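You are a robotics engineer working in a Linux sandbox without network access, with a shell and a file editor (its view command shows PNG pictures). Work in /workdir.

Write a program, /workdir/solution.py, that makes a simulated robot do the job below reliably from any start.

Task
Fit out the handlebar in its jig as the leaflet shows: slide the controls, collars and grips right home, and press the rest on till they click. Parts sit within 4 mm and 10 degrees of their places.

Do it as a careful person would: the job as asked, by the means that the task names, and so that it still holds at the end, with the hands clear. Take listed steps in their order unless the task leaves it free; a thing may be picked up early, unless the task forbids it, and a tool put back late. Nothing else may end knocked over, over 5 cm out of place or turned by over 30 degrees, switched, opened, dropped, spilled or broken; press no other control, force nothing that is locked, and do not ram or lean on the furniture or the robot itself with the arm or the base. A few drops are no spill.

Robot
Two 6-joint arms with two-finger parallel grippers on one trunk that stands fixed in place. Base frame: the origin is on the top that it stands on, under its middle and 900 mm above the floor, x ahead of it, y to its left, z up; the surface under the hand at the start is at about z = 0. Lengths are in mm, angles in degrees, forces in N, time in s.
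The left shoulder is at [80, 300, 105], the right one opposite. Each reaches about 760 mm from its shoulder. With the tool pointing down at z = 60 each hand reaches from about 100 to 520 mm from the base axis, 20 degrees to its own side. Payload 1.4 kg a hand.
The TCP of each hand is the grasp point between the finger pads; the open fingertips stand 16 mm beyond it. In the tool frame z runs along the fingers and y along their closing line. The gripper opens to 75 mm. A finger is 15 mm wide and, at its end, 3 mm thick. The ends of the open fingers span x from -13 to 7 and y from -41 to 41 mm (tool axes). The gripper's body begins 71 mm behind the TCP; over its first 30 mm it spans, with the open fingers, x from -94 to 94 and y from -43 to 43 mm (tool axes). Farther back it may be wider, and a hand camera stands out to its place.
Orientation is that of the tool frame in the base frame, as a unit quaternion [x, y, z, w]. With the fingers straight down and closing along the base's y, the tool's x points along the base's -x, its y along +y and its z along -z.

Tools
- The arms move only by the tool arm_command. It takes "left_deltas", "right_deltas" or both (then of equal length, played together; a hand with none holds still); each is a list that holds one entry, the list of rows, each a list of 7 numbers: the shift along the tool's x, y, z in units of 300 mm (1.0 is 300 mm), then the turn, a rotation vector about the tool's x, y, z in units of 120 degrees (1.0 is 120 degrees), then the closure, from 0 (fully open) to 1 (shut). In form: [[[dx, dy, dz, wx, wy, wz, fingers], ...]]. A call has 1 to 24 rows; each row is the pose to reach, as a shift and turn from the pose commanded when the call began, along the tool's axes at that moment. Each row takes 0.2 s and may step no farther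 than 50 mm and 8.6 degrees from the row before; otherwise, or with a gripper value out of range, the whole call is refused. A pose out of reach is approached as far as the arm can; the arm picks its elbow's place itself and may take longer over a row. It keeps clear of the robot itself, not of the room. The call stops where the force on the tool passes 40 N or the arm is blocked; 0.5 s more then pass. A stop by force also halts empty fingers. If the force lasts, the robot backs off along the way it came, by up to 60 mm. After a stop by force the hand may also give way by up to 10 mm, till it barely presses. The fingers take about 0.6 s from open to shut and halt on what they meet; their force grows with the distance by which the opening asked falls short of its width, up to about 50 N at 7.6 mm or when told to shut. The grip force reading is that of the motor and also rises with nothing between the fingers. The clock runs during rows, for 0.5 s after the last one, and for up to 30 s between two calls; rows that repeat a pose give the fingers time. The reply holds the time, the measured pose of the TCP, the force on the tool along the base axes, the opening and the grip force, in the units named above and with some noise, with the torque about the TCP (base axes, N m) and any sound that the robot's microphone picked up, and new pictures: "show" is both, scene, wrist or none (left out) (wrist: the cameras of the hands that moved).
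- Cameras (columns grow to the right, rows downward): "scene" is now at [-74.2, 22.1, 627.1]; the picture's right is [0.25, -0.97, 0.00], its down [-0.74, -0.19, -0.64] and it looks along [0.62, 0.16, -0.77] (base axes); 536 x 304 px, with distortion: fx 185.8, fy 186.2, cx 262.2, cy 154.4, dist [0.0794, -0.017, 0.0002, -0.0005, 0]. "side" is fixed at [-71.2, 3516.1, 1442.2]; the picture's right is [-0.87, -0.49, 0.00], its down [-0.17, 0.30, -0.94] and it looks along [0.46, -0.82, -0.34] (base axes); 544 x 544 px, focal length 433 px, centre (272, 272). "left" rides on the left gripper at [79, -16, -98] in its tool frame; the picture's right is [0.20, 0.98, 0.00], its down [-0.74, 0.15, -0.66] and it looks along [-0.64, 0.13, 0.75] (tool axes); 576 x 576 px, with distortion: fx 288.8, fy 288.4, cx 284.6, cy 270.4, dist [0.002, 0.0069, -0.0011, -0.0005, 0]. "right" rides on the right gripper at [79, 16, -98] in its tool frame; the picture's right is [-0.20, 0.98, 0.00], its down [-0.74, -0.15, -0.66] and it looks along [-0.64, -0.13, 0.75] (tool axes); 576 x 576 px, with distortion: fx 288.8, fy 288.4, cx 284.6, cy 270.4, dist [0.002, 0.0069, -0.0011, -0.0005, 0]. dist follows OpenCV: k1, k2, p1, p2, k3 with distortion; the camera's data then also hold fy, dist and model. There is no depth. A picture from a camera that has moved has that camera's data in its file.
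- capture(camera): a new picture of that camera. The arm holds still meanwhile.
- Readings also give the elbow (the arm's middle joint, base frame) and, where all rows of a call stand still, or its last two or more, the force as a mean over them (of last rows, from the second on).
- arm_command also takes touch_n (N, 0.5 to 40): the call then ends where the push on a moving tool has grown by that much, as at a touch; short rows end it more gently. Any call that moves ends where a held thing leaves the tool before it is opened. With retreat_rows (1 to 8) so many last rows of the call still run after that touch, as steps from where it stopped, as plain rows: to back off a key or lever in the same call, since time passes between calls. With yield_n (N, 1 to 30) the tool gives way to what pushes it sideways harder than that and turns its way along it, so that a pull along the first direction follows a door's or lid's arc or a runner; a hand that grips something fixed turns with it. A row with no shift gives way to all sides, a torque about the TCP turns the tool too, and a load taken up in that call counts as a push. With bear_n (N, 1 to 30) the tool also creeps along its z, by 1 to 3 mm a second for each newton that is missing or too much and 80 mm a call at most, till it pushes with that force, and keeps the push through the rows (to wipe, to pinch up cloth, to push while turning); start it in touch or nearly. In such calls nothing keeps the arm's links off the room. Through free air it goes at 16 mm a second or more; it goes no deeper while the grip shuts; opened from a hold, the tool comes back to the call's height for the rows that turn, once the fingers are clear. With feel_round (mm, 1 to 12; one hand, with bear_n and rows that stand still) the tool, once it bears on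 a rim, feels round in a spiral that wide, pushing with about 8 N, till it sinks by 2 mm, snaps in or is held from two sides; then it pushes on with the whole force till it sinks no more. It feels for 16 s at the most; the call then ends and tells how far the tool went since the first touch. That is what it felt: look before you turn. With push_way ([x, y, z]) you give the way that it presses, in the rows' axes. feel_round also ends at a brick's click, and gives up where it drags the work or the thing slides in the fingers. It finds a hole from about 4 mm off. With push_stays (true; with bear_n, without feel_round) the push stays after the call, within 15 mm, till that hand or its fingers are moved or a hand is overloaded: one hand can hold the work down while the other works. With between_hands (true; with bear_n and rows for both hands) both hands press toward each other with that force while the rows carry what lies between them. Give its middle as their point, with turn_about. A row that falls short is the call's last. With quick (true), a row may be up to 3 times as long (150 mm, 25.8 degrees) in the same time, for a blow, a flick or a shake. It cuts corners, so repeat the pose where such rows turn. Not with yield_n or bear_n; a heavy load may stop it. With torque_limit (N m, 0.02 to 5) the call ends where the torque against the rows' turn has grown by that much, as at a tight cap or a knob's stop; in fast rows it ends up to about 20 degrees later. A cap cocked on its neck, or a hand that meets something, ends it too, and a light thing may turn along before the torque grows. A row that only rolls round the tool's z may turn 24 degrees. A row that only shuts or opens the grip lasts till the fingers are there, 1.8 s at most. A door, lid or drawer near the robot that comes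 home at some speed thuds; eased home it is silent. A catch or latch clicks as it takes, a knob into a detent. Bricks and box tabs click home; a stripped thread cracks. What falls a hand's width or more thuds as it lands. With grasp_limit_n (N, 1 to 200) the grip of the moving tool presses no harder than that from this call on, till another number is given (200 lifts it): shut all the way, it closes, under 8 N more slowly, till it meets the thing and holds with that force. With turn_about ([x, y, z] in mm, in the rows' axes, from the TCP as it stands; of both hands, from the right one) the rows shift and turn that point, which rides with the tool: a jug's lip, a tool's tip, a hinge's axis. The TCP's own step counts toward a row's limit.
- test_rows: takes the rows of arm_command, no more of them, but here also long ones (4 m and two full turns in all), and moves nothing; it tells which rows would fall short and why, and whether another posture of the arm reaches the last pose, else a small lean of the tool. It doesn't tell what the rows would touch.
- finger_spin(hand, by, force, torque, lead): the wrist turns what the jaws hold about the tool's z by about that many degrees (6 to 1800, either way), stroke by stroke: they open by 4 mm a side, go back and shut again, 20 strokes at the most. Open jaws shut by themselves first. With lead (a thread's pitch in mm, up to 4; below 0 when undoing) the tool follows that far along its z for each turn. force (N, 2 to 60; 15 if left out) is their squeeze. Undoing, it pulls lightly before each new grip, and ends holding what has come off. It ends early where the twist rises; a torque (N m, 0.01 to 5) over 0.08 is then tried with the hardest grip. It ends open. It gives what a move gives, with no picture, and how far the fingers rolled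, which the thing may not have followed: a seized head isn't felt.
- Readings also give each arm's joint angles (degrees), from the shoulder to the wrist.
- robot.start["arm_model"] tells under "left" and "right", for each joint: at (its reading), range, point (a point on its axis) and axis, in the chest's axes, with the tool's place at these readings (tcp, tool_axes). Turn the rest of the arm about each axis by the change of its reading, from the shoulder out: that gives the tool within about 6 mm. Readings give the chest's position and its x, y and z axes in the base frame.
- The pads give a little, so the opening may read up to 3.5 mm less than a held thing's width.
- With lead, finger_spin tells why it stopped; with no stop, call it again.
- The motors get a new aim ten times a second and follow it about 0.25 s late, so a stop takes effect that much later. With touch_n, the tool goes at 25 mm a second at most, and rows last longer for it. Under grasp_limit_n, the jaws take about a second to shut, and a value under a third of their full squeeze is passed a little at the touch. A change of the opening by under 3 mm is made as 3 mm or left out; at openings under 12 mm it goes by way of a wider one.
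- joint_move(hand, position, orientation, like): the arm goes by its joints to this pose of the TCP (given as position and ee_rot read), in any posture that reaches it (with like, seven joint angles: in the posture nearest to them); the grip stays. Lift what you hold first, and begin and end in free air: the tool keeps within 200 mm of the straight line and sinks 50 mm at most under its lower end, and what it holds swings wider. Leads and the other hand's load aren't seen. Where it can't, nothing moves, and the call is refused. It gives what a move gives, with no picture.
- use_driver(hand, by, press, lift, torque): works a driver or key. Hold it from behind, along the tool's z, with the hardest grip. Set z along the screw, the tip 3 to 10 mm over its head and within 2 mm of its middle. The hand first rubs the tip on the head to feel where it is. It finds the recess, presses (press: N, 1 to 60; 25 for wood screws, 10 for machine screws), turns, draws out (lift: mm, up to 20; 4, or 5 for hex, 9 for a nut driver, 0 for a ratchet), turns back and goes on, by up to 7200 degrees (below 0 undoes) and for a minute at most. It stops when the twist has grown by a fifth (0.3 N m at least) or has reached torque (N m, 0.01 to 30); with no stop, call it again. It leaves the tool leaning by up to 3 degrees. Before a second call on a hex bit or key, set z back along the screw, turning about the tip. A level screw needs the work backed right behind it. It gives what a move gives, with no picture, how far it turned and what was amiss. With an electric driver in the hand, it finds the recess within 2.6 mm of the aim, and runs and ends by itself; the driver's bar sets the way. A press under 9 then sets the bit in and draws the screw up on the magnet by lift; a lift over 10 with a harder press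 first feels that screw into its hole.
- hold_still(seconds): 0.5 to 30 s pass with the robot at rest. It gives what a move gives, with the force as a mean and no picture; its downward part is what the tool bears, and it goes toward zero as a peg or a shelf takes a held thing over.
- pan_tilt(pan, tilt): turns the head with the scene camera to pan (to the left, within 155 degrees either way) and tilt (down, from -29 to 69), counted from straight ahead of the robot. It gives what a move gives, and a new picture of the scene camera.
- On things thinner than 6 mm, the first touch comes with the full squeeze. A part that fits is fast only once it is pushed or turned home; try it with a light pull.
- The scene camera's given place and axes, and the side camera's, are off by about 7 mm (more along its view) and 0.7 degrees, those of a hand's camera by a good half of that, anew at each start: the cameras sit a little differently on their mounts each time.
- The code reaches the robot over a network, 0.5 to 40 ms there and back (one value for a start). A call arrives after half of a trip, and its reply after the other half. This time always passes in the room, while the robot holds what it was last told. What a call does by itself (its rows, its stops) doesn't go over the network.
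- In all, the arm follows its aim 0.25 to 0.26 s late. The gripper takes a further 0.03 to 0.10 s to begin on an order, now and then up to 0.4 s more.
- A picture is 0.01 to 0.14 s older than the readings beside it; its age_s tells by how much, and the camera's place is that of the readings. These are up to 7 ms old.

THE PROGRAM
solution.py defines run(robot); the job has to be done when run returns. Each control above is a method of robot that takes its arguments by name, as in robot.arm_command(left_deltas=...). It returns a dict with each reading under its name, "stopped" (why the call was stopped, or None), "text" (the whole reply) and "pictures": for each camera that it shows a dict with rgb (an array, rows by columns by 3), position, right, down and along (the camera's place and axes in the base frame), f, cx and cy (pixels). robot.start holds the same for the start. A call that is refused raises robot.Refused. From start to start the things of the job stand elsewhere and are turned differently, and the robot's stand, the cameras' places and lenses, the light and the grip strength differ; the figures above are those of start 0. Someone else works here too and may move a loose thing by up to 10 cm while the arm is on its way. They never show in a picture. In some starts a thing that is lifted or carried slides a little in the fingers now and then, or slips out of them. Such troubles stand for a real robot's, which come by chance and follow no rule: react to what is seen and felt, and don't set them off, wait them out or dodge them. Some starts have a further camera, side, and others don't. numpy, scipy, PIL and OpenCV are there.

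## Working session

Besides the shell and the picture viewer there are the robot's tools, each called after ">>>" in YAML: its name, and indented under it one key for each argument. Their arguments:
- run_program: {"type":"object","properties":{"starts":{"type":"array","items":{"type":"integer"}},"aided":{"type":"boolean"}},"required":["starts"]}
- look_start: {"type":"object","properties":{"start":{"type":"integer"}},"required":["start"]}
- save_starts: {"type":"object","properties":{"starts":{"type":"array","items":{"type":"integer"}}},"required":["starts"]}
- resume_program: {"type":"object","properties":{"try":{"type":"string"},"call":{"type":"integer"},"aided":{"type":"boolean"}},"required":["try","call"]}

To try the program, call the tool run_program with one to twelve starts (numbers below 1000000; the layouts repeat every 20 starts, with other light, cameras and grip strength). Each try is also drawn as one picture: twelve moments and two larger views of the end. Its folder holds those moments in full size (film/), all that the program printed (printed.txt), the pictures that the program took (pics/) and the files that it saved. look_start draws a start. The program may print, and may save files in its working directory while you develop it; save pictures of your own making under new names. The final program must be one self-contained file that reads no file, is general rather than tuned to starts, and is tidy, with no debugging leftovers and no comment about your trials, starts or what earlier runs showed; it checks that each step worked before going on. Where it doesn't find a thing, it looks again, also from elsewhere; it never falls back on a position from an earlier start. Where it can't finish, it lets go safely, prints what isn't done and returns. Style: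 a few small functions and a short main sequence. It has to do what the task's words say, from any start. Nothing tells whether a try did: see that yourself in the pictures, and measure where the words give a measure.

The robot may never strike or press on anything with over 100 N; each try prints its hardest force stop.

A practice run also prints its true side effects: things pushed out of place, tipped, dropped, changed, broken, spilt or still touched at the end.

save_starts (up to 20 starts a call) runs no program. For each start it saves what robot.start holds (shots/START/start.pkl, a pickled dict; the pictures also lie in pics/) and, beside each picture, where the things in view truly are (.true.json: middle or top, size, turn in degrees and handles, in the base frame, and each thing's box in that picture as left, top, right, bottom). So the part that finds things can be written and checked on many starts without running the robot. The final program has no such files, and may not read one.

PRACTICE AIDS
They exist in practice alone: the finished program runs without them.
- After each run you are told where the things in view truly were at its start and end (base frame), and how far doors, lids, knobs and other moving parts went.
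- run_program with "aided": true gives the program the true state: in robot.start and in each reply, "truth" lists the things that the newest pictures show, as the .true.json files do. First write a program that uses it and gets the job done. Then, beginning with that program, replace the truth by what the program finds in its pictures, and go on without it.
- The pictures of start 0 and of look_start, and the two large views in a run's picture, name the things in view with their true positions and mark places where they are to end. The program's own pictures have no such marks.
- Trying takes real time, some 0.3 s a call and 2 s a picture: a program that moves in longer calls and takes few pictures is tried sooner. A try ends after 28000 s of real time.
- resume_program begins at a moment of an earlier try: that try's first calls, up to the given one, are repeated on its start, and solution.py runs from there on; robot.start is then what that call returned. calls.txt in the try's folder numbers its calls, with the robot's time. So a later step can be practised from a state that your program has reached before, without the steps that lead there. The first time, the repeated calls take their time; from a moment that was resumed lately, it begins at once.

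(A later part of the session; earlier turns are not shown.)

```bash
cd /workdir; wc -l src/*; cat mk.sh; cat src/a_geometry.py src/b_things.py
```

```text
  178 src/a_geometry.py
  173 src/b_things.py
  109 src/c_picture.py
  230 src/d_arm.py
  132 src/e_looking.py
  340 src/f_job.py
   71 src/g_main.py
 1233 total
#!/bin/bash
cd /workdir; cat src/[a-g]_*.py > dev/core.py
if [ -n "$1" ]; then cat dev/core.py dev/hooks.py dev/$1.py > solution.py; else cat src/*.py > solution.py; fi
python -m py_compile solution.py
"""Fits out the handlebar in the leaflet's order.

The world frame is the jig's: origin in the middle of the bar, y along it to the left, z up. Poses are
4 x 4 matrices, lengths are in mm. Things are found by colour in the hand cameras' pictures and then
measured by fitting their outlines; the jig serves as the target that corrects the arms' readings.
"""
from contextlib import suppress

import cv2
import numpy as np
from scipy.spatial import cKDTree
from scipy.spatial.transform import Rotation

inv, norm = np.linalg.inv, np.linalg.norm
UP = np.array([0.0, 0.0, 1.0])
RANDOM = np.random.default_rng(0)


# ---------------------------------------------------------------- poses

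def pose(p=(0, 0, 0), R=np.eye(3)):
    T = np.eye(4)
    T[:3, :3], T[:3, 3] = R, p
    return T


def twist(v):
    """The pose of a shift and a rotation vector."""
    return pose(v[:3], cv2.Rodrigues(np.array(v[3:], float))[0])


def between(A, B):
    """Shift and rotation vector that lead from pose A to pose B, in A's axes."""
    T = inv(A) @ B
    return np.r_[T[:3, 3], Rotation.from_matrix(T[:3, :3]).as_rotvec()]


def turn(axis, degrees):
    return twist(np.r_[0, 0, 0, np.eye(3)["xyz".index(axis)] * np.radians(degrees)])


def heading(T):
    return np.degrees(np.arctan2(T[1, 0], T[0, 0]))


def shifted(T, by):
    return pose(by) @ T


def carry(T, points):
    return np.asarray(points) @ T[:3, :3].T + T[:3, 3]


def unit(v):
    return v / (norm(v, axis=-1, keepdims=True) + 1e-12)


def doubt(mm, degrees):
    """Covariance of a pose from the spreads of its shift and its turn."""
    return np.diag(np.r_[np.ones(3) * mm, np.ones(3) * np.radians(degrees)] ** 2)


def pointing(yaw, lean, roll=0):
    """Fingers down with the camera toward the robot, then leant to the camera's side and turned."""
    return turn("z", yaw) @ turn("x", roll) @ turn("y", 180 - lean)


# ---------------------------------------------------------------- shapes

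def loft(outlines, at=(0, 0, 0), axis="z"):
    """A solid through stacked outlines: its quads, its edges and the two quads that meet at each edge."""
    P = np.roll(np.array(outlines, float), "zxy".index(axis), axis=2) + at
    Q = np.roll(P, -1, axis=1)
    quads = np.stack([P[:-1], Q[:-1], Q[1:], P[1:]], 2)
    n = np.arange(quads[..., 0, 0].size).reshape(quads.shape[:2])
    edges = np.r_[np.stack([P[1:-1], Q[1:-1]], 2), np.stack([P[:-1], P[1:]], 2)]
    sides = np.r_[np.stack([n[:-1], n[1:]], 2), np.stack([np.roll(n, 1, 1), n], 2)]
    return quads.reshape(-1, 4, 3), edges.reshape(-1, 2, 3), sides.reshape(-1, 2)


def lathe(profile, at=(0, 0, 0), axis="z", start=0.0, n=28):
    """A round solid from (radius, height) pairs; a start angle leaves a flat on it."""
    a = np.linspace(start, 2 * np.pi - start, n, endpoint=start > 0)
    return loft([np.c_[r * np.cos(a), r * np.sin(a), np.full(n, h)] for r, h in profile], at, axis)


def oblong(profile, at=(0, 0, 0)):
    """A solid from (half length, half width, height) triples."""
    return loft([[(a, b, h), (-a, b, h), (-a, -b, h), (a, -b, h)] for a, b, h in profile], at)


def box(x0, x1, half, z0, z1, y=0):
    a = (x1 - x0) / 2
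    return oblong([(0, 0, z0), (a, half, z0), (a, half, z1), (0, 0, z1)], (x0 + a, y, 0))


def rounded_box(x0, x1, half, z0, z1, r):
    bend = np.radians([0, 30, 60, 90])
    a = np.concatenate([bend + k * np.pi / 2 for k in range(4)])
    corners = np.repeat([(1, 1), (-1, 1), (-1, -1), (1, -1)], 4, axis=0) * ((x1 - x0) / 2 - r, half - r)
    levels = [(0, 0, z0)] + [(1, r * np.sin(b), z0 + r - r * np.cos(b)) for b in bend]
    levels += [(1, r * np.cos(b), z1 - r + r * np.sin(b)) for b in bend] + [(0, 0, z1)]
    return loft([np.c_[k * corners + s * np.c_[np.cos(a), np.sin(a)], np.full(16, h)] for k, s, h in levels],
                ((x0 + x1) / 2, 0, 0))


def tube(outer, inner, half, flat=np.inf):
    """A tube along y, whose bore may have a flat at its top."""
    a = np.arange(28) * np.pi / 14
    skin, bore = (np.c_[np.minimum(r * np.cos(a), top), r * np.sin(a)] for r, top in ((outer, np.inf), (inner, flat)))
    stations = (bore, -half), (skin, -half), (skin, half), (bore, half), (bore, -half), (skin, -half)
    return loft([np.c_[outline, np.full(28, y)] for outline, y in stations], axis="y")


def dome(r, z0, z1, top):
    return [(0, z0), (r, z0)] + [(r * np.cos(a), z1 + (top - z1) * np.sin(a)) for a in np.linspace(0, np.pi / 2, 7)]


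def rod(path, r):
    """A round rod along level points (x, y, z) that run in y."""
    a = np.arange(12) * np.pi / 6
    stations = [(path[0], 0)] + [(p, r) for p in path] + [(path[-1], 0)]
    return loft([np.c_[z + s * np.cos(a), x + s * np.sin(a), np.full(12, y)] for (x, y, z), s in stations], axis="y")


def dotted(quads):
    """Points about 3 mm apart all over the quads."""
    def dots(a, b, c, d):
        s, t = (np.linspace(0, 1, 2 + int(max(norm(u), norm(v)) / 3)) for u, v in ((b - a, c - d), (d - a, c - b)))
        s, t = s[:, None, None], t[:, None]
        return ((a + s * (b - a)) * (1 - t) + (d + s * (c - d)) * t).reshape(-1, 3)
    points = np.concatenate([dots(*quad) for quad in quads])
    return points[np.unique(np.round(points / 2.5), axis=0, return_index=True)[1]]


class Shape:
    """Solids that form one rigid thing."""

    def __init__(self, *solids):
        starts = np.cumsum([0] + [len(solid[0]) for solid in solids])
        self.quads = np.concatenate([solid[0] for solid in solids])
        self.edges = np.concatenate([solid[1] for solid in solids])
        self.sides = np.concatenate([solid[2] + start for solid, start in zip(solids, starts)])
        self.normals = unit(np.cross(self.quads[:, 2] - self.quads[:, 0], self.quads[:, 3] - self.quads[:, 1]))
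        self.real = (norm(self.normals[self.sides], axis=2) > 0.5).all(1)
        self.real &= norm(self.edges[:, 0] - self.edges[:, 1], axis=1) > 1e-6
        self.sharp = self.normals[self.sides].prod(1).sum(1) < 0.8
        self.skin, self.skins = dotted(self.quads), [dotted(solid[0]) for solid in solids]

    def facing(self, eye):
        return ((eye - self.quads[:, 0]) * self.normals).sum(1) > 1e-6

    def outline(self, eye, step):
        """Points on the rims and sharp edges that face the eye, step radians apart, with their directions."""
        front = self.facing(eye)[self.sides]
        shown = self.real & ((front[:, 0] != front[:, 1]) | (self.sharp & front.all(1)))
        a, b = self.edges[shown, 0], self.edges[shown, 1]
        length = np.cumsum(np.r_[0, norm(unit(a - eye) - unit(b - eye), axis=1)])
        t = np.interp(np.arange(step / 2, length[-1], step), length, np.arange(len(length)))
        a, b, t = a[t.astype(int)], b[t.astype(int)], t[:, None] % 1
        near = t * norm(a - eye, axis=1, keepdims=True) / norm(b - eye, axis=1, keepdims=True)
        return a + near / (1 - t + near) * (b - a), unit(b - a)


def hidden(points, blockers):
    """Which points lie behind one of the blockers (shape, pose), all in the camera's axes."""
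    out, rays = np.zeros(len(points), bool), unit(points)
    for shape, T in blockers:
        front = shape.facing(inv(T)[:3, 3])
        quads, normals = carry(T, shape.quads[front]), shape.normals[front] @ T[:3, :3].T
        middle = unit(quads.sum((0, 1)))
        cone = (unit(quads) @ middle).min(initial=1)
        near = np.flatnonzero(~out & ((rays @ middle >= cone) | (cone < 0.1)))
        behind = points[near] @ normals.T < (normals * quads[:, 0]).sum(1) - 0.15
        for k in range(4):
            behind &= points[near] @ np.cross(quads[:, k], quads[:, (k + 1) % 4]).T <= 0
        out[near] = behind.any(1)
    return out


# ---------------------------------------------------------------- the hand, the jig and the parts

def finger(side):
    sections = [(-69, 0, 0, 3, 0), (-69, -94, 6.3, 3, 27), (-58, -90, 6.3, 3, 26), (-45, -60.3, 6.3, 3.1, 19),
                (-10.3, -28.6, 6.3, 0.8, 6.7), (16, -5.4, 6.7, -0.1, 2.6), (16, 0, 0, 1, 0)]
    return Shape(loft([[(x1, side * (gap + thick), z), (x0, side * (gap + thick), z), (x0, side * gap, z),
                        (x1, side * gap, z)][::side] for z, x0, x1, gap, thick in sections]))


FINGERS = {side: finger(side) for side in (1, -1)}
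PALM = Shape(box(-94, 8, 50, -101, -62), lathe([(0, -210), (38, -210), (38, -101), (0, -101)], (-44, 0, 0)))
CAMERA = Shape(box(-13, 13, 13, -24, 2))
FINGERTIP, WRIST = pose((0.6, 0, 16)), np.array([-44, 0, -166])


def fingers(opening):
    return [(shape, pose((0, side * opening / 2, 0))) for side, shape in FINGERS.items()]


def hand(opening):
    return fingers(opening) + [(PALM, np.eye(4))]


MAT = -82.0          # height of the mat under the bar
TABLE = -94.0        # height of the table that the mat's board and the robot stand on
AHEAD = 178.0        # foot of the leaflet, which leans back by 1 in 5
LEAFLET = -250, 170  # its right and its left edge
TUBE_END = 208.0     # end of the bar's tube, out of which a tapered plug stands
BAR_END = 210.0
RIM = 5.2            # height of the rims round the sockets

JIG = Shape(
    rounded_box(-51.5, 42, 34, -19.3, 12, 2),
    rounded_box(42, 82, 54, -9.5, -4.5, 1.5),
    lathe([(0, -TUBE_END), (11, -TUBE_END), (11, TUBE_END), (0, TUBE_END)], axis="y", start=np.arccos(8.5 / 11)),
    lathe([(0, -BAR_END), (8.1, -BAR_END), (9.3, -TUBE_END)], axis="y"),
    lathe([(9.3, TUBE_END), (8.1, BAR_END), (0, BAR_END)], axis="y"),
    lathe([(0, -56), (15, -56), (15, -34)], axis="y"),
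    lathe([(15, 34), (15, 56), (0, 56)], axis="y"),
    oblong([(28.1, 23.1, 12), (28.1, 23.1, 16.3), (25.9, 20.9, 16.3), (25.9, 20.9, 12)], (6, 0, 0)),
    oblong([(10.2, 10.2, -4.5), (10.2, 10.2, 0.3), (7.8, 7.8, 0.3), (7.8, 7.8, -4.5)], (67, 0, 0)),
    lathe([(9.7, 12), (9.7, 16.3), (7.8, 16.3), (7.8, 12)], (-40, 0, 0)),
    *[lathe([(9.7, -4.5), (9.7, -0.6), (7.7, -0.6), (7.7, -4.5)], (66.8, y, 0)) for y in (42, -42)],
    *[box(-0.3, 12.3, 1.1, 11, 12.2, y) for y in (-6, -2, 2, 6)])

BAR_DOTS = np.array([(0, side * y, 8.5) for side in (1, -1) for y in range(65, 205, 27)])
JIG_COLOURS = [(BAR_DOTS, (1.05, 1.05, 1.1)),
               (np.r_[BAR_DOTS[::2] + (24, 0, 0), BAR_DOTS[1::2] - (24, 0, 8)], (0.53, 0.67, 0.75)),
               (np.array([(x, y, 12) for x in (-45, -20, 5, 30) for y in (-28, 28)]), (0.56, 0.59, 0.64))]


def rubber(width):
    """A grip that the fingers have squashed to this width."""
    quads, edges, sides = tube(16.3, 12.6, 50)
    scale = (np.clip(width / 32.4, 0.7, 1), 1, 1)
    return Shape((quads * scale, edges * scale, sides))


RING, FOOT = tube(15.7, 12.1, 8.8, flat=9.7), box(-7.6, 7.6, 7.6, -25.6, -14.5)
SWITCH = Shape(RING, FOOT, box(-24.1, -12.9, 8.4, -3.1, 13.6), box(-24, -13.9, 5.7, 13.6, 18.5))
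BELL = Shape(lathe(dome(18.6, 18.8, 23.7, 34.5)), RING, FOOT, box(-26.8, -10, 3.9, 11.8, 14.6))
THROTTLE = Shape(RING, FOOT, box(-35.3, -14.5, 8.6, -8.3, -3.8))
BRAKE = Shape(rod([(37.3, 4.6, 1.6), (45.2, 31.4, 1.6), (40.1, 71.2, 1.6), (42.1, 104, 1.6)], 4.6),
              RING, box(14.5, 41.9, 7.5, -5.1, 4.6), FOOT)
COLLAR = Shape(tube(15.7, 11.9, 4.8))
GRIP = rubber(32.4)
CAP = Shape(lathe([(0, 0), (12.7, 0), (12.7, -7), (15.9, -7), (15.9, 5), (14, 7), (0, 7)], axis="y"))
DISPLAY = Shape(box(-19.9, -13.7, 15.3, 13, 13.8), box(-24.7, 24.7, 19.9, 0, 13.7), box(-21.7, 21.7, 16.8, 13, 13.75))
COVER = Shape(oblong([(29, 24.2, 16.1), (29, 24.2, 0), (31.9, 26.9, 0), (31.9, 26.9, 16.5), (23, 18.1, 16.5),
                      (23, 18.1, 16.1), (29, 24.2, 16.1), (29, 24.2, 0)]))
KEY = Shape(lathe([(0, 0), (6.8, 0), (6.8, 13.2), (5.4, 14.6), (0, 14.6)]))
LAMP = Shape(lathe([(0, -16), (11.2, -16), (15.8, -12), (15.8, 14.9), (13.2, 16), (0, 16)], axis="x"),
             box(-6.8, 6.8, 6.8, -23, -14))
SIGNAL = Shape(lathe(dome(9.9, 5.8, 16.3, 23.3)), lathe([(0, 0), (6.2, 0), (6.2, 5.8)]))


class Part:
    """A part with the colours of its first solids, its place, its height over the mat, and the holds that it allows."""

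    def __init__(self, name, shape, colours, home, height, holds):
        self.name, self.shape, self.colours, self.home, self.holds = name, shape, colours, home, holds
        self.lying = pose((0, 0, MAT + height))
        self.on_bar = norm(home[[0, 2], 3]) < 1
        self.way = np.array([0, -np.sign(home[1, 3]), 0]) if self.on_bar else -UP
        self.entry = TUBE_END - abs(home[1, 3]) - shape.skin[:, 1].min() if self.on_bar else RIM
        along = self.way @ home[:3, :3]
        self.nose = along * (shape.skin @ along).max()
        self.soft, self.round, self.clicks = shape is GRIP, shape in (KEY, SIGNAL), shape is CAP or not self.on_bar
        self.pose, self.taken_at, self.tries, self.heard, self.caught, self.fitted = None, None, 0, 0, False, False

    def unsure(self, mm, degrees):
        """Covariance of its pose where it rests; the brake lever's weight tips it."""
        if self.engaged():
            return doubt(1 + 1.5 * abs(self.way), (3, 3 + 5 * (self.shape is BRAKE), 3))
        return doubt((mm, mm, 1), (0.7, 0.7 + 5 * (self.shape is BRAKE), degrees))

    def levelled(self):
        """Its pose with the scatter of the measurement taken out, where it is in its fitting or on the mat."""
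        if self.engaged():
            return self.before_home(1 if self.clicks else self.shortfall())
        if self.pose[2, 3] > self.lying[2, 3] + 20:
            return self.pose
        return pose((*self.pose[:2, 3], 0)) @ turn("z", 0 if self.round else heading(self.pose)) @ self.lying

    def before_home(self, distance):
        return shifted(self.home, -self.way * distance)

    def at_rest(self):
        """Its pose once it is fitted: a ring hangs in its play, and the brake lever droops."""
        height = -0.6 * (not self.clicks) if self.on_bar else 0.6
        return shifted(self.home, UP * height) @ turn("y", 10 * (self.shape is BRAKE))

    def shortfall(self):
        """How far it still has to go along its way."""
        return (self.home[:3, 3] - self.pose[:3, 3]) @ self.way

    def engaged(self):
        """Whether the bar or its socket has caught it, and it is still there."""
        if not self.caught or self.pose is None:
            return False
        return self.shortfall() < self.entry + 3 and norm(np.cross(self.pose[:3, 3] - self.home[:3, 3], self.way)) < 7

    def seated(self):
        return norm(self.pose[:3, 3] - self.home[:3, 3]) < 4

    def choices(self):
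        """The ways to take it; once it only lacks its click, the ways to set the shut fingers before its back."""
        if not (self.clicks and self.engaged()):
            return self.holds
        if self.on_bar:
            return holds((0, 14, 0), 0, [0], [15], -30) + holds((0, 14, 0), 0, [180], [15], 30)
        return holds((0, 0, self.shape.skin[:, 2].max() + 5), 0, range(0, 360, 45), [0, 5, 10])


def holds(tip, width, yaws, leans, roll=0):
    """Poses of the tool in a part's frame, with the widths held, best first."""
    return [(pose(tip) @ pointing(yaw, lean, roll) @ inv(FINGERTIP), width) for lean in leans for yaw in yaws]


def leaflet():
    """The parts in the leaflet's order."""
    def pair(name, shape, colours, y, hold):
        return [Part(f"{side} {name}", shape, colours, turn("z", yaw) @ pose((0, y, 0)), 16, hold)
                for side, yaw in (("right", 180), ("left", 0))]
    leans, round_about, iron, steel = (10, 20, 0, 30), range(0, 360, 30), (0.38, 0.4, 0.43), (0.64, 0.66, 0.7)
    return [
        Part("light switch", SWITCH, [(0.17, 0.36, 0.58)], pose((0, -65, 0)), 26,
             holds((-4.2, 0, -6), 39.8, [90], [20, 25, 30], 2)),
        Part("bell", BELL, [(0.72, 0.61, 0.3)], pose((0, 65, 0)), 26, holds((0, 0, 19), 37.2, [-90], [15])),
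        Part("throttle", THROTTLE, [(0.68, 0.14, 0.09)], pose((0, -83, 0)), 26,
             holds((-10, 0, -12), 51.4, [90], [38])),
        Part("brake lever", BRAKE, [(0.8, 0.82, 0.85), iron, steel], pose((0, 83, 0)), 26,
             holds((13.1, -1, -4), 58.2, [-90], [36, 34])),
        *pair("collar", COLLAR, [(0.14, 0.48, 0.29)], 97, holds((0, 2, -3.5), 31.4, [-90], [30, 20, 10])),
        *pair("grip", GRIP, [(0.62, 0.39, 0.21)], 152, holds((0, 0, -7), 32.6, [-90], [20])),
        *pair("end cap", CAP, [(0.54, 0.13, 0.08)], BAR_END, holds((0, 3.5, -4.5), 31.4, [-90], [30, 24, 18])),
        Part("display", DISPLAY, [(0.48, 0.91, 0.63)], pose((6, 0, 12)), 0,
             holds((0, 0, 9), 49.6, [-90, 90], leans) + holds((0, 0, 9), 39.8, [0, 180], leans)),
        Part("cover", COVER, [(0.99, 0.62, 0.43)], pose((6, 0, 12)), 0,
             holds((0, 0, 7), 53.8, [0, 180], leans) + holds((0, 0, 7), 63.8, [-90, 90], leans)),
        Part("key", KEY, [(0.31, 0.62, 0.45)], pose((-40, 0, 12)), 0, holds((0, 0, 10), 13.6, round_about, [10, 15, 20])),
        Part("lamp", LAMP, [(0.16, 0.17, 0.18)], pose((67, 0, 18.5)), 23,
             holds((0, 0, -5), 32, [-90, 90], leans) + holds((0, 0, -6), 31.6, [0, 180], leans)),
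        *[Part(f"{side} signal", SIGNAL, [(0.92, 0.74, 0.37)], pose((66.8, y, -4.5)), 0,
               holds((0, 0, 10), 19.2, round_about, leans)) for side, y in (("right", -42), ("left", 42))]]


def steps(parts):
    """The parts one by one, but the end caps together: pressed against each other, they don't push the jig along."""
    caps = [part for part in parts if part.shape is CAP]
    return [caps if part in caps else [part] for part in parts if part is not caps[1]]
```

```bash
cd /workdir; cat src/c_picture.py src/d_arm.py
```

```text
# ---------------------------------------------------------------- pictures

class Picture:
    """An undistorted picture of a hand camera. Poses and points are in the camera's axes."""

    def __init__(self, shot):
        self.f = np.array([shot["f"], shot.get("fy", shot["f"])])
        self.centre = np.array([shot["cx"], shot["cy"]]) - 0.5
        self.size = shot["rgb"].shape[1::-1]
        K = np.array([[self.f[0], 0, self.centre[0]], [0, self.f[1], self.centre[1]], [0, 0, 1]])
        maps = cv2.initUndistortRectifyMap(K, np.array(shot.get("dist", np.zeros(5))), None, K, self.size, cv2.CV_32FC1)
        self.rgb = cv2.remap(shot["rgb"], *maps, cv2.INTER_CUBIC, borderMode=cv2.BORDER_REPLICATE)
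        tone = cv2.GaussianBlur(np.sqrt(self.rgb.astype(np.float32) + 10), (0, 0), 0.7)
        self.gx, self.gy = cv2.Scharr(tone, -1, 1, 0) / 32, cv2.Scharr(tone, -1, 0, 1) / 32
        xx, yy, xy = (self.gx ** 2).sum(2), (self.gy ** 2).sum(2), (self.gx * self.gy).sum(2)
        grain = np.dstack([xx - yy, 2 * xy]) / (xx + yy + 0.1)[..., None]
        self.grain = {blur: cv2.GaussianBlur(grain, (0, 0), blur) for blur in (4, 2, 1)}

    def project(self, points):
        return points[..., :2] / np.maximum(points[..., 2:], 1e-3) * self.f + self.centre

    def likeness(self, colour, width):
        """How like the colour each pixel is, in patches up to this width. The brightest grey is taken for white."""
        rgb, colour = cv2.GaussianBlur(self.rgb.astype(np.float32), (0, 0), 1) + 8, np.float32(colour)
        rgb /= rgb[rgb.min(2) >= np.percentile(rgb.min(2), 85)].mean(0)
        value = rgb.max(2)
        tint = ((rgb / value[..., None] - colour / colour.max()) ** 2).sum(2)
        like = np.exp(-tint / 0.07 - np.log(value / colour.max()) ** 2 / 0.3)
        return cv2.morphologyEx(like, cv2.MORPH_TOPHAT, np.ones((width, width)))

    def uncovered(self, blockers):
        """1 for each pixel that shows none of the blockers, else 0."""
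        mask = np.ones(self.size[::-1], np.float32)
        for shape, T in blockers:
            quads = carry(T, shape.quads[shape.facing(inv(T)[:3, 3])])
            for quad in np.int32(self.project(quads[(quads[..., 2] > 5).all(1)]).round()):
                cv2.fillConvexPoly(mask, quad, 0)
        return mask

    def visible(self, group, T, others):
        """Outline points of a group of (shape, pose) at T that are in plain view, with the edges' normals."""
        placed, found = [(shape, T @ at) for shape, at in group], []
        for shape, at in placed:
            points, ways = shape.outline(inv(at)[:3, 3], 3.5 / self.f[0])
            found.append(np.c_[carry(at, points), ways @ at[:3, :3].T])
        found = np.concatenate(found)
        pixels = self.project(found[:, :3])
        found = found[(found[:, 2] > 30) & ((pixels > 5) & (pixels < np.subtract(self.size, 6))).all(1)]
        points, ways = np.hsplit(found[~hidden(found[:, :3], placed + others)], 2)
        along = unit(ways[:, :2] * points[:, 2:] - points[:, :2] * ways[:, 2:])
        return carry(inv(T), points), np.c_[-along[:, 1], along[:, 0]]

    def slopes(self, points, normals, T):
        """How many pixels each point moves along its normal as T shifts and turns."""
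        seen = carry(T, points)
        slope = normals * self.f / seen[:, 2:]
        slope = np.c_[slope, -(slope * seen[:, :2]).sum(1) / seen[:, 2]] @ T[:3, :3]
        return np.c_[slope, np.cross(points, slope)]

    def search(self, points, normals, T, spread):
        """The pose within the spread round T at which most points fall on edges of their own direction."""
        keep, root = slice(None, None, 1 + len(points) // 200), np.linalg.cholesky(spread)
        points, (a, b), J = points[keep], normals[keep].T, self.slopes(points, normals, T)[keep] @ root
        moves = np.concatenate([np.tile(np.eye(3)[:, None], (1, len(points), 1)), np.cross(np.eye(3)[:, None], points)])
        moves, best = root.T @ (moves @ T[:3, :3].T).reshape(6, -1), np.zeros((1, 6))
        for blur, jitter, share in ((4, 30, 1.1), (4, 4, 0.5), (2, 2, 0.5), (2, 1, 0.5), (1, 0.7, 0.5), (1, 0.4, 0.5)):
            steps = np.linalg.cholesky(inv(np.eye(6) / share ** 2 + J.T @ J / len(J) / jitter ** 2))
            tries = np.r_[best, best[RANDOM.integers(len(best), size=1000)] + RANDOM.normal(size=(1000, 6)) @ steps.T]
            pixels = self.project(np.float32(carry(T, points) + (tries @ moves).reshape(len(tries), -1, 3)))
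            grain = cv2.remap(self.grain[blur], np.float32(pixels), None, cv2.INTER_LINEAR)
            score = (grain[..., 0] * (a * a - b * b) + grain[..., 1] * 2 * a * b).mean(1) - 0.003 * (tries ** 2).sum(1)
            best = tries[np.argsort(-score)[:60]]
        return T @ twist(root @ best[0])

    def nearest_edges(self, pixels, normals, reach):
        """How far along each normal the likeliest edge lies, and its strength."""
        steps = np.arange(-np.ceil(reach) - 1, np.ceil(reach) + 1.5)
        places = (pixels[:, None] + steps[:, None] * normals[:, None]).astype(np.float32)
        gx, gy = (cv2.remap(g, places, None, cv2.INTER_LINEAR) for g in (self.gx, self.gy))
        a, b = normals.T[..., None, None]
        strength = np.maximum(norm(gx * a + gy * b, axis=2) - norm(gx * b - gy * a, axis=2), 0)
        before, here, after = strength[:, :-2], strength[:, 1:-1], strength[:, 2:]
        offset = steps[1:-1] + np.clip((before - after) / np.minimum(2 * (before - 2 * here + after), -1e-9), -1, 1)
        merit = ((here >= before) & (here > after)) * np.sqrt(here) * np.exp(-(offset / reach) ** 2)
        best = np.arange(len(pixels)), merit.argmax(1)
        return offset[best], here[best] * (merit[best] > 0)

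    def fit(self, group, guess, spread, others):
        """Pose of a rigid group, its covariance, and the share of its outline that the picture bears out."""
        T, prior = guess, inv(spread)
        for stage, reach in enumerate((None, 4, 3, 2, 2, 1.5, 1.5)):
            if stage in (0, 1, 4):
                points, normals = self.visible(group, T, others)
                if len(points) < 12:
                    return guess, spread, 0.0
            if reach is None:
                T = self.search(points, normals, T, spread)
                continue
            pixels = self.project(carry(T, points))
            offset, strength = self.nearest_edges(pixels, normals, reach)
            for _ in range(3):
                miss = offset + ((pixels - self.project(carry(T, points))) * normals).sum(1)
                J = self.slopes(points, normals, T)
                weight = np.minimum(strength / 0.3, 1) / (1 + (3 * miss / reach) ** 2) / 2
                information = prior + J.T @ (J * weight[:, None])
                T = T @ twist(np.linalg.solve(information, J.T @ (weight * miss) + prior @ between(T, guess)))
        return T, inv(information), np.mean((abs(miss) < 1) & (strength > 0.1))


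# ---------------------------------------------------------------- arms

JOINTS = [0, 1, 3, 4, 5, 6]
STIFFNESS = np.repeat([80e3, 10e3], 3)                   # of the joints, in N mm a radian
PLAY = np.radians([0.3, 0.3, 0.3, 0.5, 0.5, 0.7])        # what a joint's reading is off by from move to move
OPEN = 75.0


class Setback(Exception):
    """A step did not work."""


def friction(q):
    """How far friction keeps each joint behind its aim; the shoulder's grows with its load."""
    return np.radians([0.35, 0.85 + 0.75 * np.sin(q[1]), 0.9, 0.75, 0.78, 0.75])


def gape(width, more):
    """The opening that clears a thing of this width; fingers that only push stay shut."""
    return min(width + more, OPEN) if width else 0


class Arm:
    """An arm whose flaws (place of its foot, joint offsets, play) are learnt from its pictures of the jig."""

    def __init__(self, robot, side):
        self.robot, self.side, self.outward = robot, side, 1 if side == "left" else -1
        model = robot.start["arm_model"][side]
        self.rest, self.limits = np.radians(model["at"])[JOINTS], np.radians(model["range"])[JOINTS]
        pivots = np.array(model["point"])[JOINTS]
        self.axes, self.pivots = unit(np.array(model["axis"])[JOINTS]), pivots - pivots[0]
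        self.tcp = pose(model["tcp"] - pivots[0], Rotation.from_matrix(np.transpose(model["tool_axes"])).as_matrix())
        self.foot = pose(pivots[0] + robot.start["chest position"])
        self.base, self.located = pose((-280, 0, TABLE)), False
        self.flaws = np.zeros(18)
        self.spread = np.diag(np.r_[30, 30, 12, np.radians([0.7, 0.7, 5] + [2] * 6), PLAY] ** 2)
        self.q, self.aim, self.lag, self.sag = self.rest, self.rest, np.zeros(6), np.zeros(6)
        self.asked, self.work, self.held, self.hold, self.width = OPEN, None, None, np.eye(4), 0
        self.note(robot.start)
        self.mount = self.find_mount(robot.start["pictures"][side])

    def note(self, reply):
        """Takes over the readings; the play of each joint that has moved is unknown again."""
        q = np.radians(reply[self.side + "_joint angles"])[JOINTS]
        self.read = pose(reply[self.side + "_position"], Rotation.from_quat(reply[self.side + "_ee_rot"]).as_matrix())
        kept = np.r_[np.ones(12), np.exp(-abs(q - self.q) / np.radians(6))]
        self.flaws *= kept
        self.spread = self.spread * np.outer(kept, kept) + np.diag((1.02 - kept ** 2) * np.r_[np.zeros(12), PLAY] ** 2)
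        self.spread[:6, :6] += doubt(0.1, 0.01)
        self.q, self.opening, self.force = q, reply[self.side + "_opening"], np.array(reply[self.side + "_force"])

    def find_mount(self, shot):
        """Where the camera truly sits on the tool, from how it sees the fingers."""
        stated = pose(shot["position"], Rotation.from_matrix(np.c_[shot["right"], shot["down"], shot["along"]]).as_matrix())
        guess = inv(stated) @ self.read
        beyond = [(Shape(box(-110, 20, 90, -101, -50)), guess)]
        return inv(Picture(shot).fit(fingers(self.opening), guess, doubt(4, 0.3), beyond)[0])

    def chain(self, q):
        """The tool's pose from the foot at these joint angles, and its Jacobian in the tool's axes."""
        T, axes, pivots = np.eye(4), [], []
        for axis, pivot, angle in zip(self.axes, self.pivots, q - self.rest):
            axes.append(T[:3, :3] @ axis)
            pivots.append(carry(T, pivot))
            R = cv2.Rodrigues(axis * angle)[0]
            T = T @ pose(pivot - R @ pivot, R)
        T = T @ self.tcp
        return T, np.c_[np.cross(axes, T[:3, 3] - pivots) @ T[:3, :3], axes @ T[:3, :3]].T

    def tool(self, q=None, flaws=None):
        """Where the tool truly is at these readings."""
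        q, flaws = self.q if q is None else q, self.flaws if flaws is None else flaws
        return self.base @ self.foot @ twist(flaws[:6]) @ self.chain(q + flaws[6:12] + flaws[12:])[0]

    def joints(self, goal, near=None):
        """The readings at which the tool is at the goal; at a joint's limit it gives up its turn first."""
        offsets, goal = self.flaws[6:12] + self.flaws[12:], inv(self.base @ self.foot @ twist(self.flaws[:6])) @ goal
        q = np.array([self.axes[0, 2] * np.arctan2(goal[1, 3], goal[0, 3]), 0.4, 1.8, 0.9, 1.57, 0]) if near is None else near
        weight, (low, high) = np.repeat([1, 20], 3), self.limits.T + [[0.02], [-0.02]]
        for _ in range(30):
            T, J = self.chain(q + offsets)
            J, miss = J * weight[:, None], between(T, goal) * weight
            step = np.linalg.solve(J.T @ J + np.eye(6), J.T @ miss)
            J[:, ((q <= low) & (step < 0)) | ((q >= high) & (step > 0))] = 0
            step = np.linalg.solve(J.T @ J + np.eye(6), J.T @ miss)
            q = np.clip(q + step * min(1, 0.4 / (abs(step).max() + 1e-9)), low, high)
            if abs(step).max() < 1e-3:
                break
        return q

    def leeway(self, goal, force=np.zeros(3)):
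        """Degrees left to the nearest joint limit with the tool pushing at the goal; below 0 if it is out of reach."""
        q = self.joints(goal)
        miss, aims = between(self.tool(q), goal), np.array([q, q + self.load(q, force)])
        return np.degrees(np.min([aims - self.limits[:, 0], self.limits[:, 1] - aims]) - norm(miss[3:])) - norm(miss[:3])

    def line(self, first, last):
        """Joint angles from first to last that take the tool along a straight line and turn it evenly."""
        start, goal = self.tool(first), self.tool(last)
        way, path = between(start, goal), []
        for share in np.linspace(0, 1, 2 + int(norm(way[:3]) / 12 + abs(last - first).max() / 0.15)):
            q = first + share * (last - first)
            T = start @ twist(share * way)
            path.append(self.joints(T if norm(way[3:]) < 0.3 else pose(T[:3, 3], self.tool(q)[:3, :3]), q))
        return path

    def load(self, q, force):
        """How far the aims must lie beyond the joints for the held part, or the fingertips, to push with this force."""
        force = force @ self.tool(q)[:3, :3]
        point = (self.hold if self.held else FINGERTIP)[:3, 3]
        return self.chain(q)[1].T @ np.r_[force, np.cross(point, force)] / STIFFNESS

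    def course(self, path, pace, force=np.zeros(3), shake=0.0):
        """Aims, one for each row, that lead through the joint angles of the path at pace mm a row.

        Each lies ahead by what friction and the push take. A fading shake at the end frees the joints of friction.
        """
        q, aims, paces, band = self.q, [self.aim], [], friction(path[-1])
        for goal, speed in zip(path, np.broadcast_to(pace, len(path))):
            load = self.sag + self.load(goal, force)
            for there in np.linspace(q, goal, 2 + int(abs(goal - q).max() / 0.03))[1:]:
                self.lag, q = np.clip(self.lag + 20 * (there - q), -band, band), there
                aims.append(q + load + self.lag)
                paces.append(speed)
        poses = [self.chain(aim)[0] for aim in aims]
        steps = np.array([between(A, B) for A, B in zip(poses, poses[1:])])
        cost = np.maximum(norm(steps[:, :3], axis=1) / paces, norm(steps[:, 3:], axis=1) / 0.12)
        cost = np.cumsum(np.r_[0, cost + 1e-6])
        marks = np.linspace(0, cost[-1], 2 + int(cost[-1]))[1:]
        aims = list(np.transpose([np.interp(marks, cost, column) for column in np.transpose(aims)]))
        if shake:
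            swings = np.linspace(shake, 0.85, 6) * np.tile([1, -1], 3)
            aims += [q + load + swing * band * [1, 1, -1, 1, 1, 1] for swing in swings.repeat(2)] + [q + load]
            self.lag = np.zeros(6)
        return np.clip(aims, *self.limits.T)

    def rows(self, aims):
        start, scale = self.chain(self.aim)[0], np.repeat([300, np.radians(120)], 3)
        return [[*map(float, between(start, self.chain(aim)[0]) / scale), 1 - self.asked / OPEN] for aim in aims]

    def follow(self, path, pace, shake=0.0):
        """Moves through free air, and learns from where the joints come to rest how far they hang."""
        play({self: self.course(path, pace, shake=shake)}, wait=3)
        miss, band = self.aim - self.q - self.sag, friction(self.q) * (0.1 if shake else 1.3)
        self.lag = np.clip(miss, -band, band)
        miss = miss - self.lag
        if abs(miss).max() > np.radians(1.5):
            self.stand()
        else:
            self.sag = np.clip(self.sag + np.clip(0.7 * miss, -0.005, 0.005), -0.015, 0.015)
        if abs(miss).max() > np.radians(3):
            raise Setback("the hand met something on its way")

    def way_to(self, goal):
        return self.line(self.q, self.joints(goal, self.q))

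    def move(self, goal, pace=8, shake=0.0):
        self.follow(self.way_to(goal), pace, shake)

    def stand(self):
        """Sets the aims on the joints as they stand, since a stop leaves them at a pose that isn't told."""
        self.aim, self.lag, T = self.q, np.zeros(6), self.read
        with suppress(self.robot.Refused):
            take_in([self], self.robot.joint_move(hand=self.side, position=T[:3, 3].tolist(),
                                                  orientation=Rotation.from_matrix(T[:3, :3]).as_quat().tolist()))

    def grip(self, opening, newtons=200):
        """Sets the fingers. The robot may end the call as they let go; the opening then tells how things stand."""
        self.asked = opening
        with suppress(Setback):
            play({self: [self.aim]}, wait=2 if newtons > 50 else 9, grasp_limit_n=newtons)

    def release(self):
        """Opens the fingers with no push left on them, so that the hand stays where it is."""
        self.stand()
        self.held = None
        self.grip(gape(self.width, 10))
        self.stand()

    def learn(self, picture, group, others):
        """Corrects the flaws by a fit of the group, which stands in the world but may have been nudged."""
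        def view(flaws):
            return inv(self.tool(flaws=flaws) @ self.mount)
        guess, fits = view(self.flaws), []
        J = np.transpose([between(guess, view(self.flaws + 1e-4 * e)) / 1e-4 for e in np.eye(18)])
        for nudged in (0, 1):
            before = self.spread + nudged * np.pad(doubt((4, 4, 2), (0.3, 0.3, 0.8)), (0, 12))
            T, left, quality = picture.fit(group, guess, J @ before @ J.T, others)
            fits.append((quality - 0.07 * nudged, T, left, before))
            if quality > 0.65:
                break
        quality, T, left, before = max(fits, key=lambda fit: fit[0])
        if quality > 0.45:
            spread = J @ before @ J.T
            gain = before @ J.T @ inv(spread)
            for _ in range(3):
                self.flaws = self.flaws + gain @ between(view(self.flaws), T)
            self.spread = before - gain @ (spread - left) @ gain.T
        return quality


def take_in(arms, reply):
    """Notes the readings of the arms that moved, and puts clicks and pops down to the parts that they work on."""
    sounds = str(reply.get("heard"))
    for arm in arms:
        arm.note(reply)
        if arm.work:
            arm.work.heard += (sounds.count("snap") - sounds.count("pop")) / len(arms)


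def play(courses, wait=0, **options):
    """Takes one arm or both through their aims and then waits so many rows."""
    count, robot = max(map(len, courses.values())) + wait, next(iter(courses)).robot
    for first in range(0, count, 24):
        aims = {arm: [course[min(i, len(course) - 1)] for i in range(first, min(first + 24, count))]
                for arm, course in courses.items()}
        try:
            reply = robot.arm_command(**{arm.side + "_deltas": [arm.rows(aims[arm])] for arm in courses}, **options)
        except robot.Refused as refusal:
            raise Setback(f"a move was refused ({refusal})")
        take_in(courses, reply)
        for arm in courses:
            arm.aim = aims[arm][-1]
            if reply["stopped"] or "out of reach" in reply["text"]:
                arm.stand()
        if reply["stopped"]:
            raise Setback("the hand was stopped")
    return reply
```

```bash
cd /workdir; cat src/e_looking.py
```

```text
# ---------------------------------------------------------------- looking

FIELD = np.dstack(np.mgrid[-110:170:4, -440:440:4])      # where things are looked for


def scenery(parts, but=None):
    return [(JIG, np.eye(4))] + [(part.shape, part.pose) for part in parts if part.pose is not None and part is not but]


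class View(Picture):
    """A new picture of an arm's camera, with the camera's pose in the world."""

    def __init__(self, arm):
        super().__init__(play({arm: [arm.aim]}, wait=1, show="wrist")["pictures"][arm.side])
        self.camera = arm.tool() @ arm.mount
        self.hand = [(shape, inv(arm.mount) @ T) for shape, T in hand(arm.opening)]

    def blockers(self, things):
        return self.hand + [(shape, inv(self.camera) @ T) for shape, T in things]

    def shown(self, shape, T, things):
        """How much of the outline of a shape at T is in plain view."""
        return len(self.visible([(shape, np.eye(4))], inv(self.camera) @ T, self.blockers(things))[0])

    def measure(self, shape, guess, spread, things):
        """The pose of a shape near the guess, and how well the picture bears it out."""
        T, _, quality = self.fit([(shape, np.eye(4))], inv(self.camera) @ guess, spread, self.blockers(things))
        return self.camera @ T, quality


def coverage(views, maps, points, yaws):
    """For each yaw and each place of the field, the mean of the views' maps (value, weight) at the points."""
    votes = np.zeros((len(yaws), *FIELD.shape[:2], 2), np.float32)
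    for point in points:
        level, plane = np.dstack([FIELD, np.full(FIELD.shape[:2], point[2])]), 0
        for view, values in zip(views, maps):
            seen = carry(inv(view.camera), level).astype(np.float32)
            weight = (seen[..., 2:] > 30) / (1 + (seen[..., 2:] / 300) ** 4) / len(points)
            plane = plane + weight * cv2.remap(values, view.project(seen).astype(np.float32), None, cv2.INTER_LINEAR)
        for layer, yaw in zip(votes, yaws):
            layer += np.roll(plane, -np.int32(np.round(carry(turn("z", yaw), point)[:2] / 4)), (0, 1))
    return votes[..., 0] / (votes[..., 1] + 0.3)


def spot(views, colours, width, lying, yaws, things, count):
    """Scores and poses at which a thing's coloured points fall best on their colours; the first yaw is the likeliest."""
    masks = [view.uncovered(view.blockers(things)) for view in views]
    apart = abs((yaws[:, None] - yaws + 180) % 360 - 180)
    score, found = (1 - apart[0] / 600)[:, None, None], []
    for points, colour in colours:
        maps = [np.dstack([view.likeness(colour, width) * mask, mask]) for view, mask in zip(views, masks)]
        score = score * coverage(views, maps, carry(lying, points), yaws) ** (1 / len(colours))
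    for _ in range(count):
        k, i, j = np.unravel_index(score.argmax(), score.shape)
        found.append((score[k, i, j], pose((*FIELD[i, j], 0)) @ turn("z", yaws[k]) @ lying))
        score[apart[k] <= 30, max(i - 4, 0):i + 5, max(j - 4, 0):j + 5] = 0
    return found


def find_jig(arm, view):
    """Moves the world's origin to the jig, if the picture shows it."""
    yaws = np.array(sorted(range(-40, 41, 4), key=abs))
    fits = [view.measure(JIG, T, doubt(10, 3), []) for _, T in spot([view], JIG_COLOURS, 301, np.eye(4), yaws, [], 4)]
    T, quality = max(fits, key=lambda fit: fit[1])
    if quality > 0.55 and view.shown(JIG, T, []) > 300:
        origin = pose((*T[:2, 3], 0)) @ turn("z", heading(T))
        arm.base, arm.located = inv(origin) @ arm.base, True


def find(part, views, parts, turned):
    """Looks for the part on the mat, by its colours and then by its outline. Returns whether it is there."""
    things, best, part.pose = scenery(parts, part), 0, None
    yaws = heading(part.home) + turned + np.array(sorted(range(-90, 91, 15), key=abs))
    colours = [(skin[RANDOM.choice(len(skin), 24)], colour) for skin, colour in zip(part.shape.skins, part.colours)]
    width = 2 * max(int(np.ptp(part.shape.skins[0], axis=0).min()), 8) + 5
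    for score, guess in spot(views, colours, width, part.lying, yaws, things, 30):
        if score < max(0.12, 1.1 * best):
            break
        nearest = sorted(views, key=lambda view: -view.shown(part.shape, guess, things))[:3]
        fits = [view.measure(part.shape, guess, part.unsure(5, 10), things) for view in nearest]
        weights = np.array([quality ** 4 + 1e-6 for _, quality in fits])
        quality = np.average([quality for _, quality in fits], weights=weights)
        merit = score * quality ** 2 * (0.3 if part.on_bar and guess[1, 3] * part.way[1] > 60 else 1)
        if quality > 0.5 and merit > best:
            part.pose, best = guess @ twist(np.average([between(guess, T) for T, _ in fits], 0, weights)), merit
    return part.pose is not None


def see_jig(arm, view, parts):
    """Corrects the arm's flaws by the view, if it shows enough of the jig and the parts that are fitted."""
    fixed = scenery([part for part in parts if part.fitted])
    loose = view.blockers(scenery([part for part in parts if not part.fitted])[1:])
    if len(view.visible(fixed, inv(view.camera), loose)[0]) > 120:
        arm.learn(view, fixed, loose)
    view.camera = arm.tool() @ arm.mount


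def see_held(arm, view, parts):
    """Corrects the hold on the part in the hand, in which it may have slid. Its size tells little of its distance."""
    def measured(mm, degrees):
        spread = doubt(mm, degrees / (4 if part.round else 1)) - 0.9 * mm ** 2 * np.outer(ray, ray)
        return view.measure(rubber(arm.opening) if part.soft else part.shape, guess, spread, scenery(parts, part))
    part, guess = arm.held, arm.tool() @ arm.hold
    ray = np.r_[unit(carry(inv(guess), view.camera[:3, 3])), 0, 0, 0]
    near, far = measured(1.2, 1.5), measured(5, 8)
    T, quality = far if far[1] > near[1] + 0.2 else near
    if arm.opening < arm.width - 8 or (part.soft and quality < 0.3):
        arm.held, part.pose = None, part.pose if part.engaged() else None
        raise Setback(f"the {part.name} slipped out of the fingers")
    part.pose = T if quality > 0.45 else guess
    arm.hold = inv(arm.tool()) @ part.pose


def look(arm, parts):
    """Takes a view and learns from it where the hand and the part in it are."""
    view = View(arm)
    if arm.held:
        arm.held.pose = arm.tool() @ arm.hold
    see_jig(arm, view, parts)
    if arm.held:
        see_held(arm, view, parts)
    return view


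def see_part(arm, part, spread, parts):
    """Takes a view and measures a part that is not in the hand. Returns whether it is still near its last place."""
    T, quality = look(arm, parts).measure(part.shape, part.levelled(), spread, scenery(parts, part))
    if quality > 0.45:
        part.pose = T
    return quality > 0.45
```

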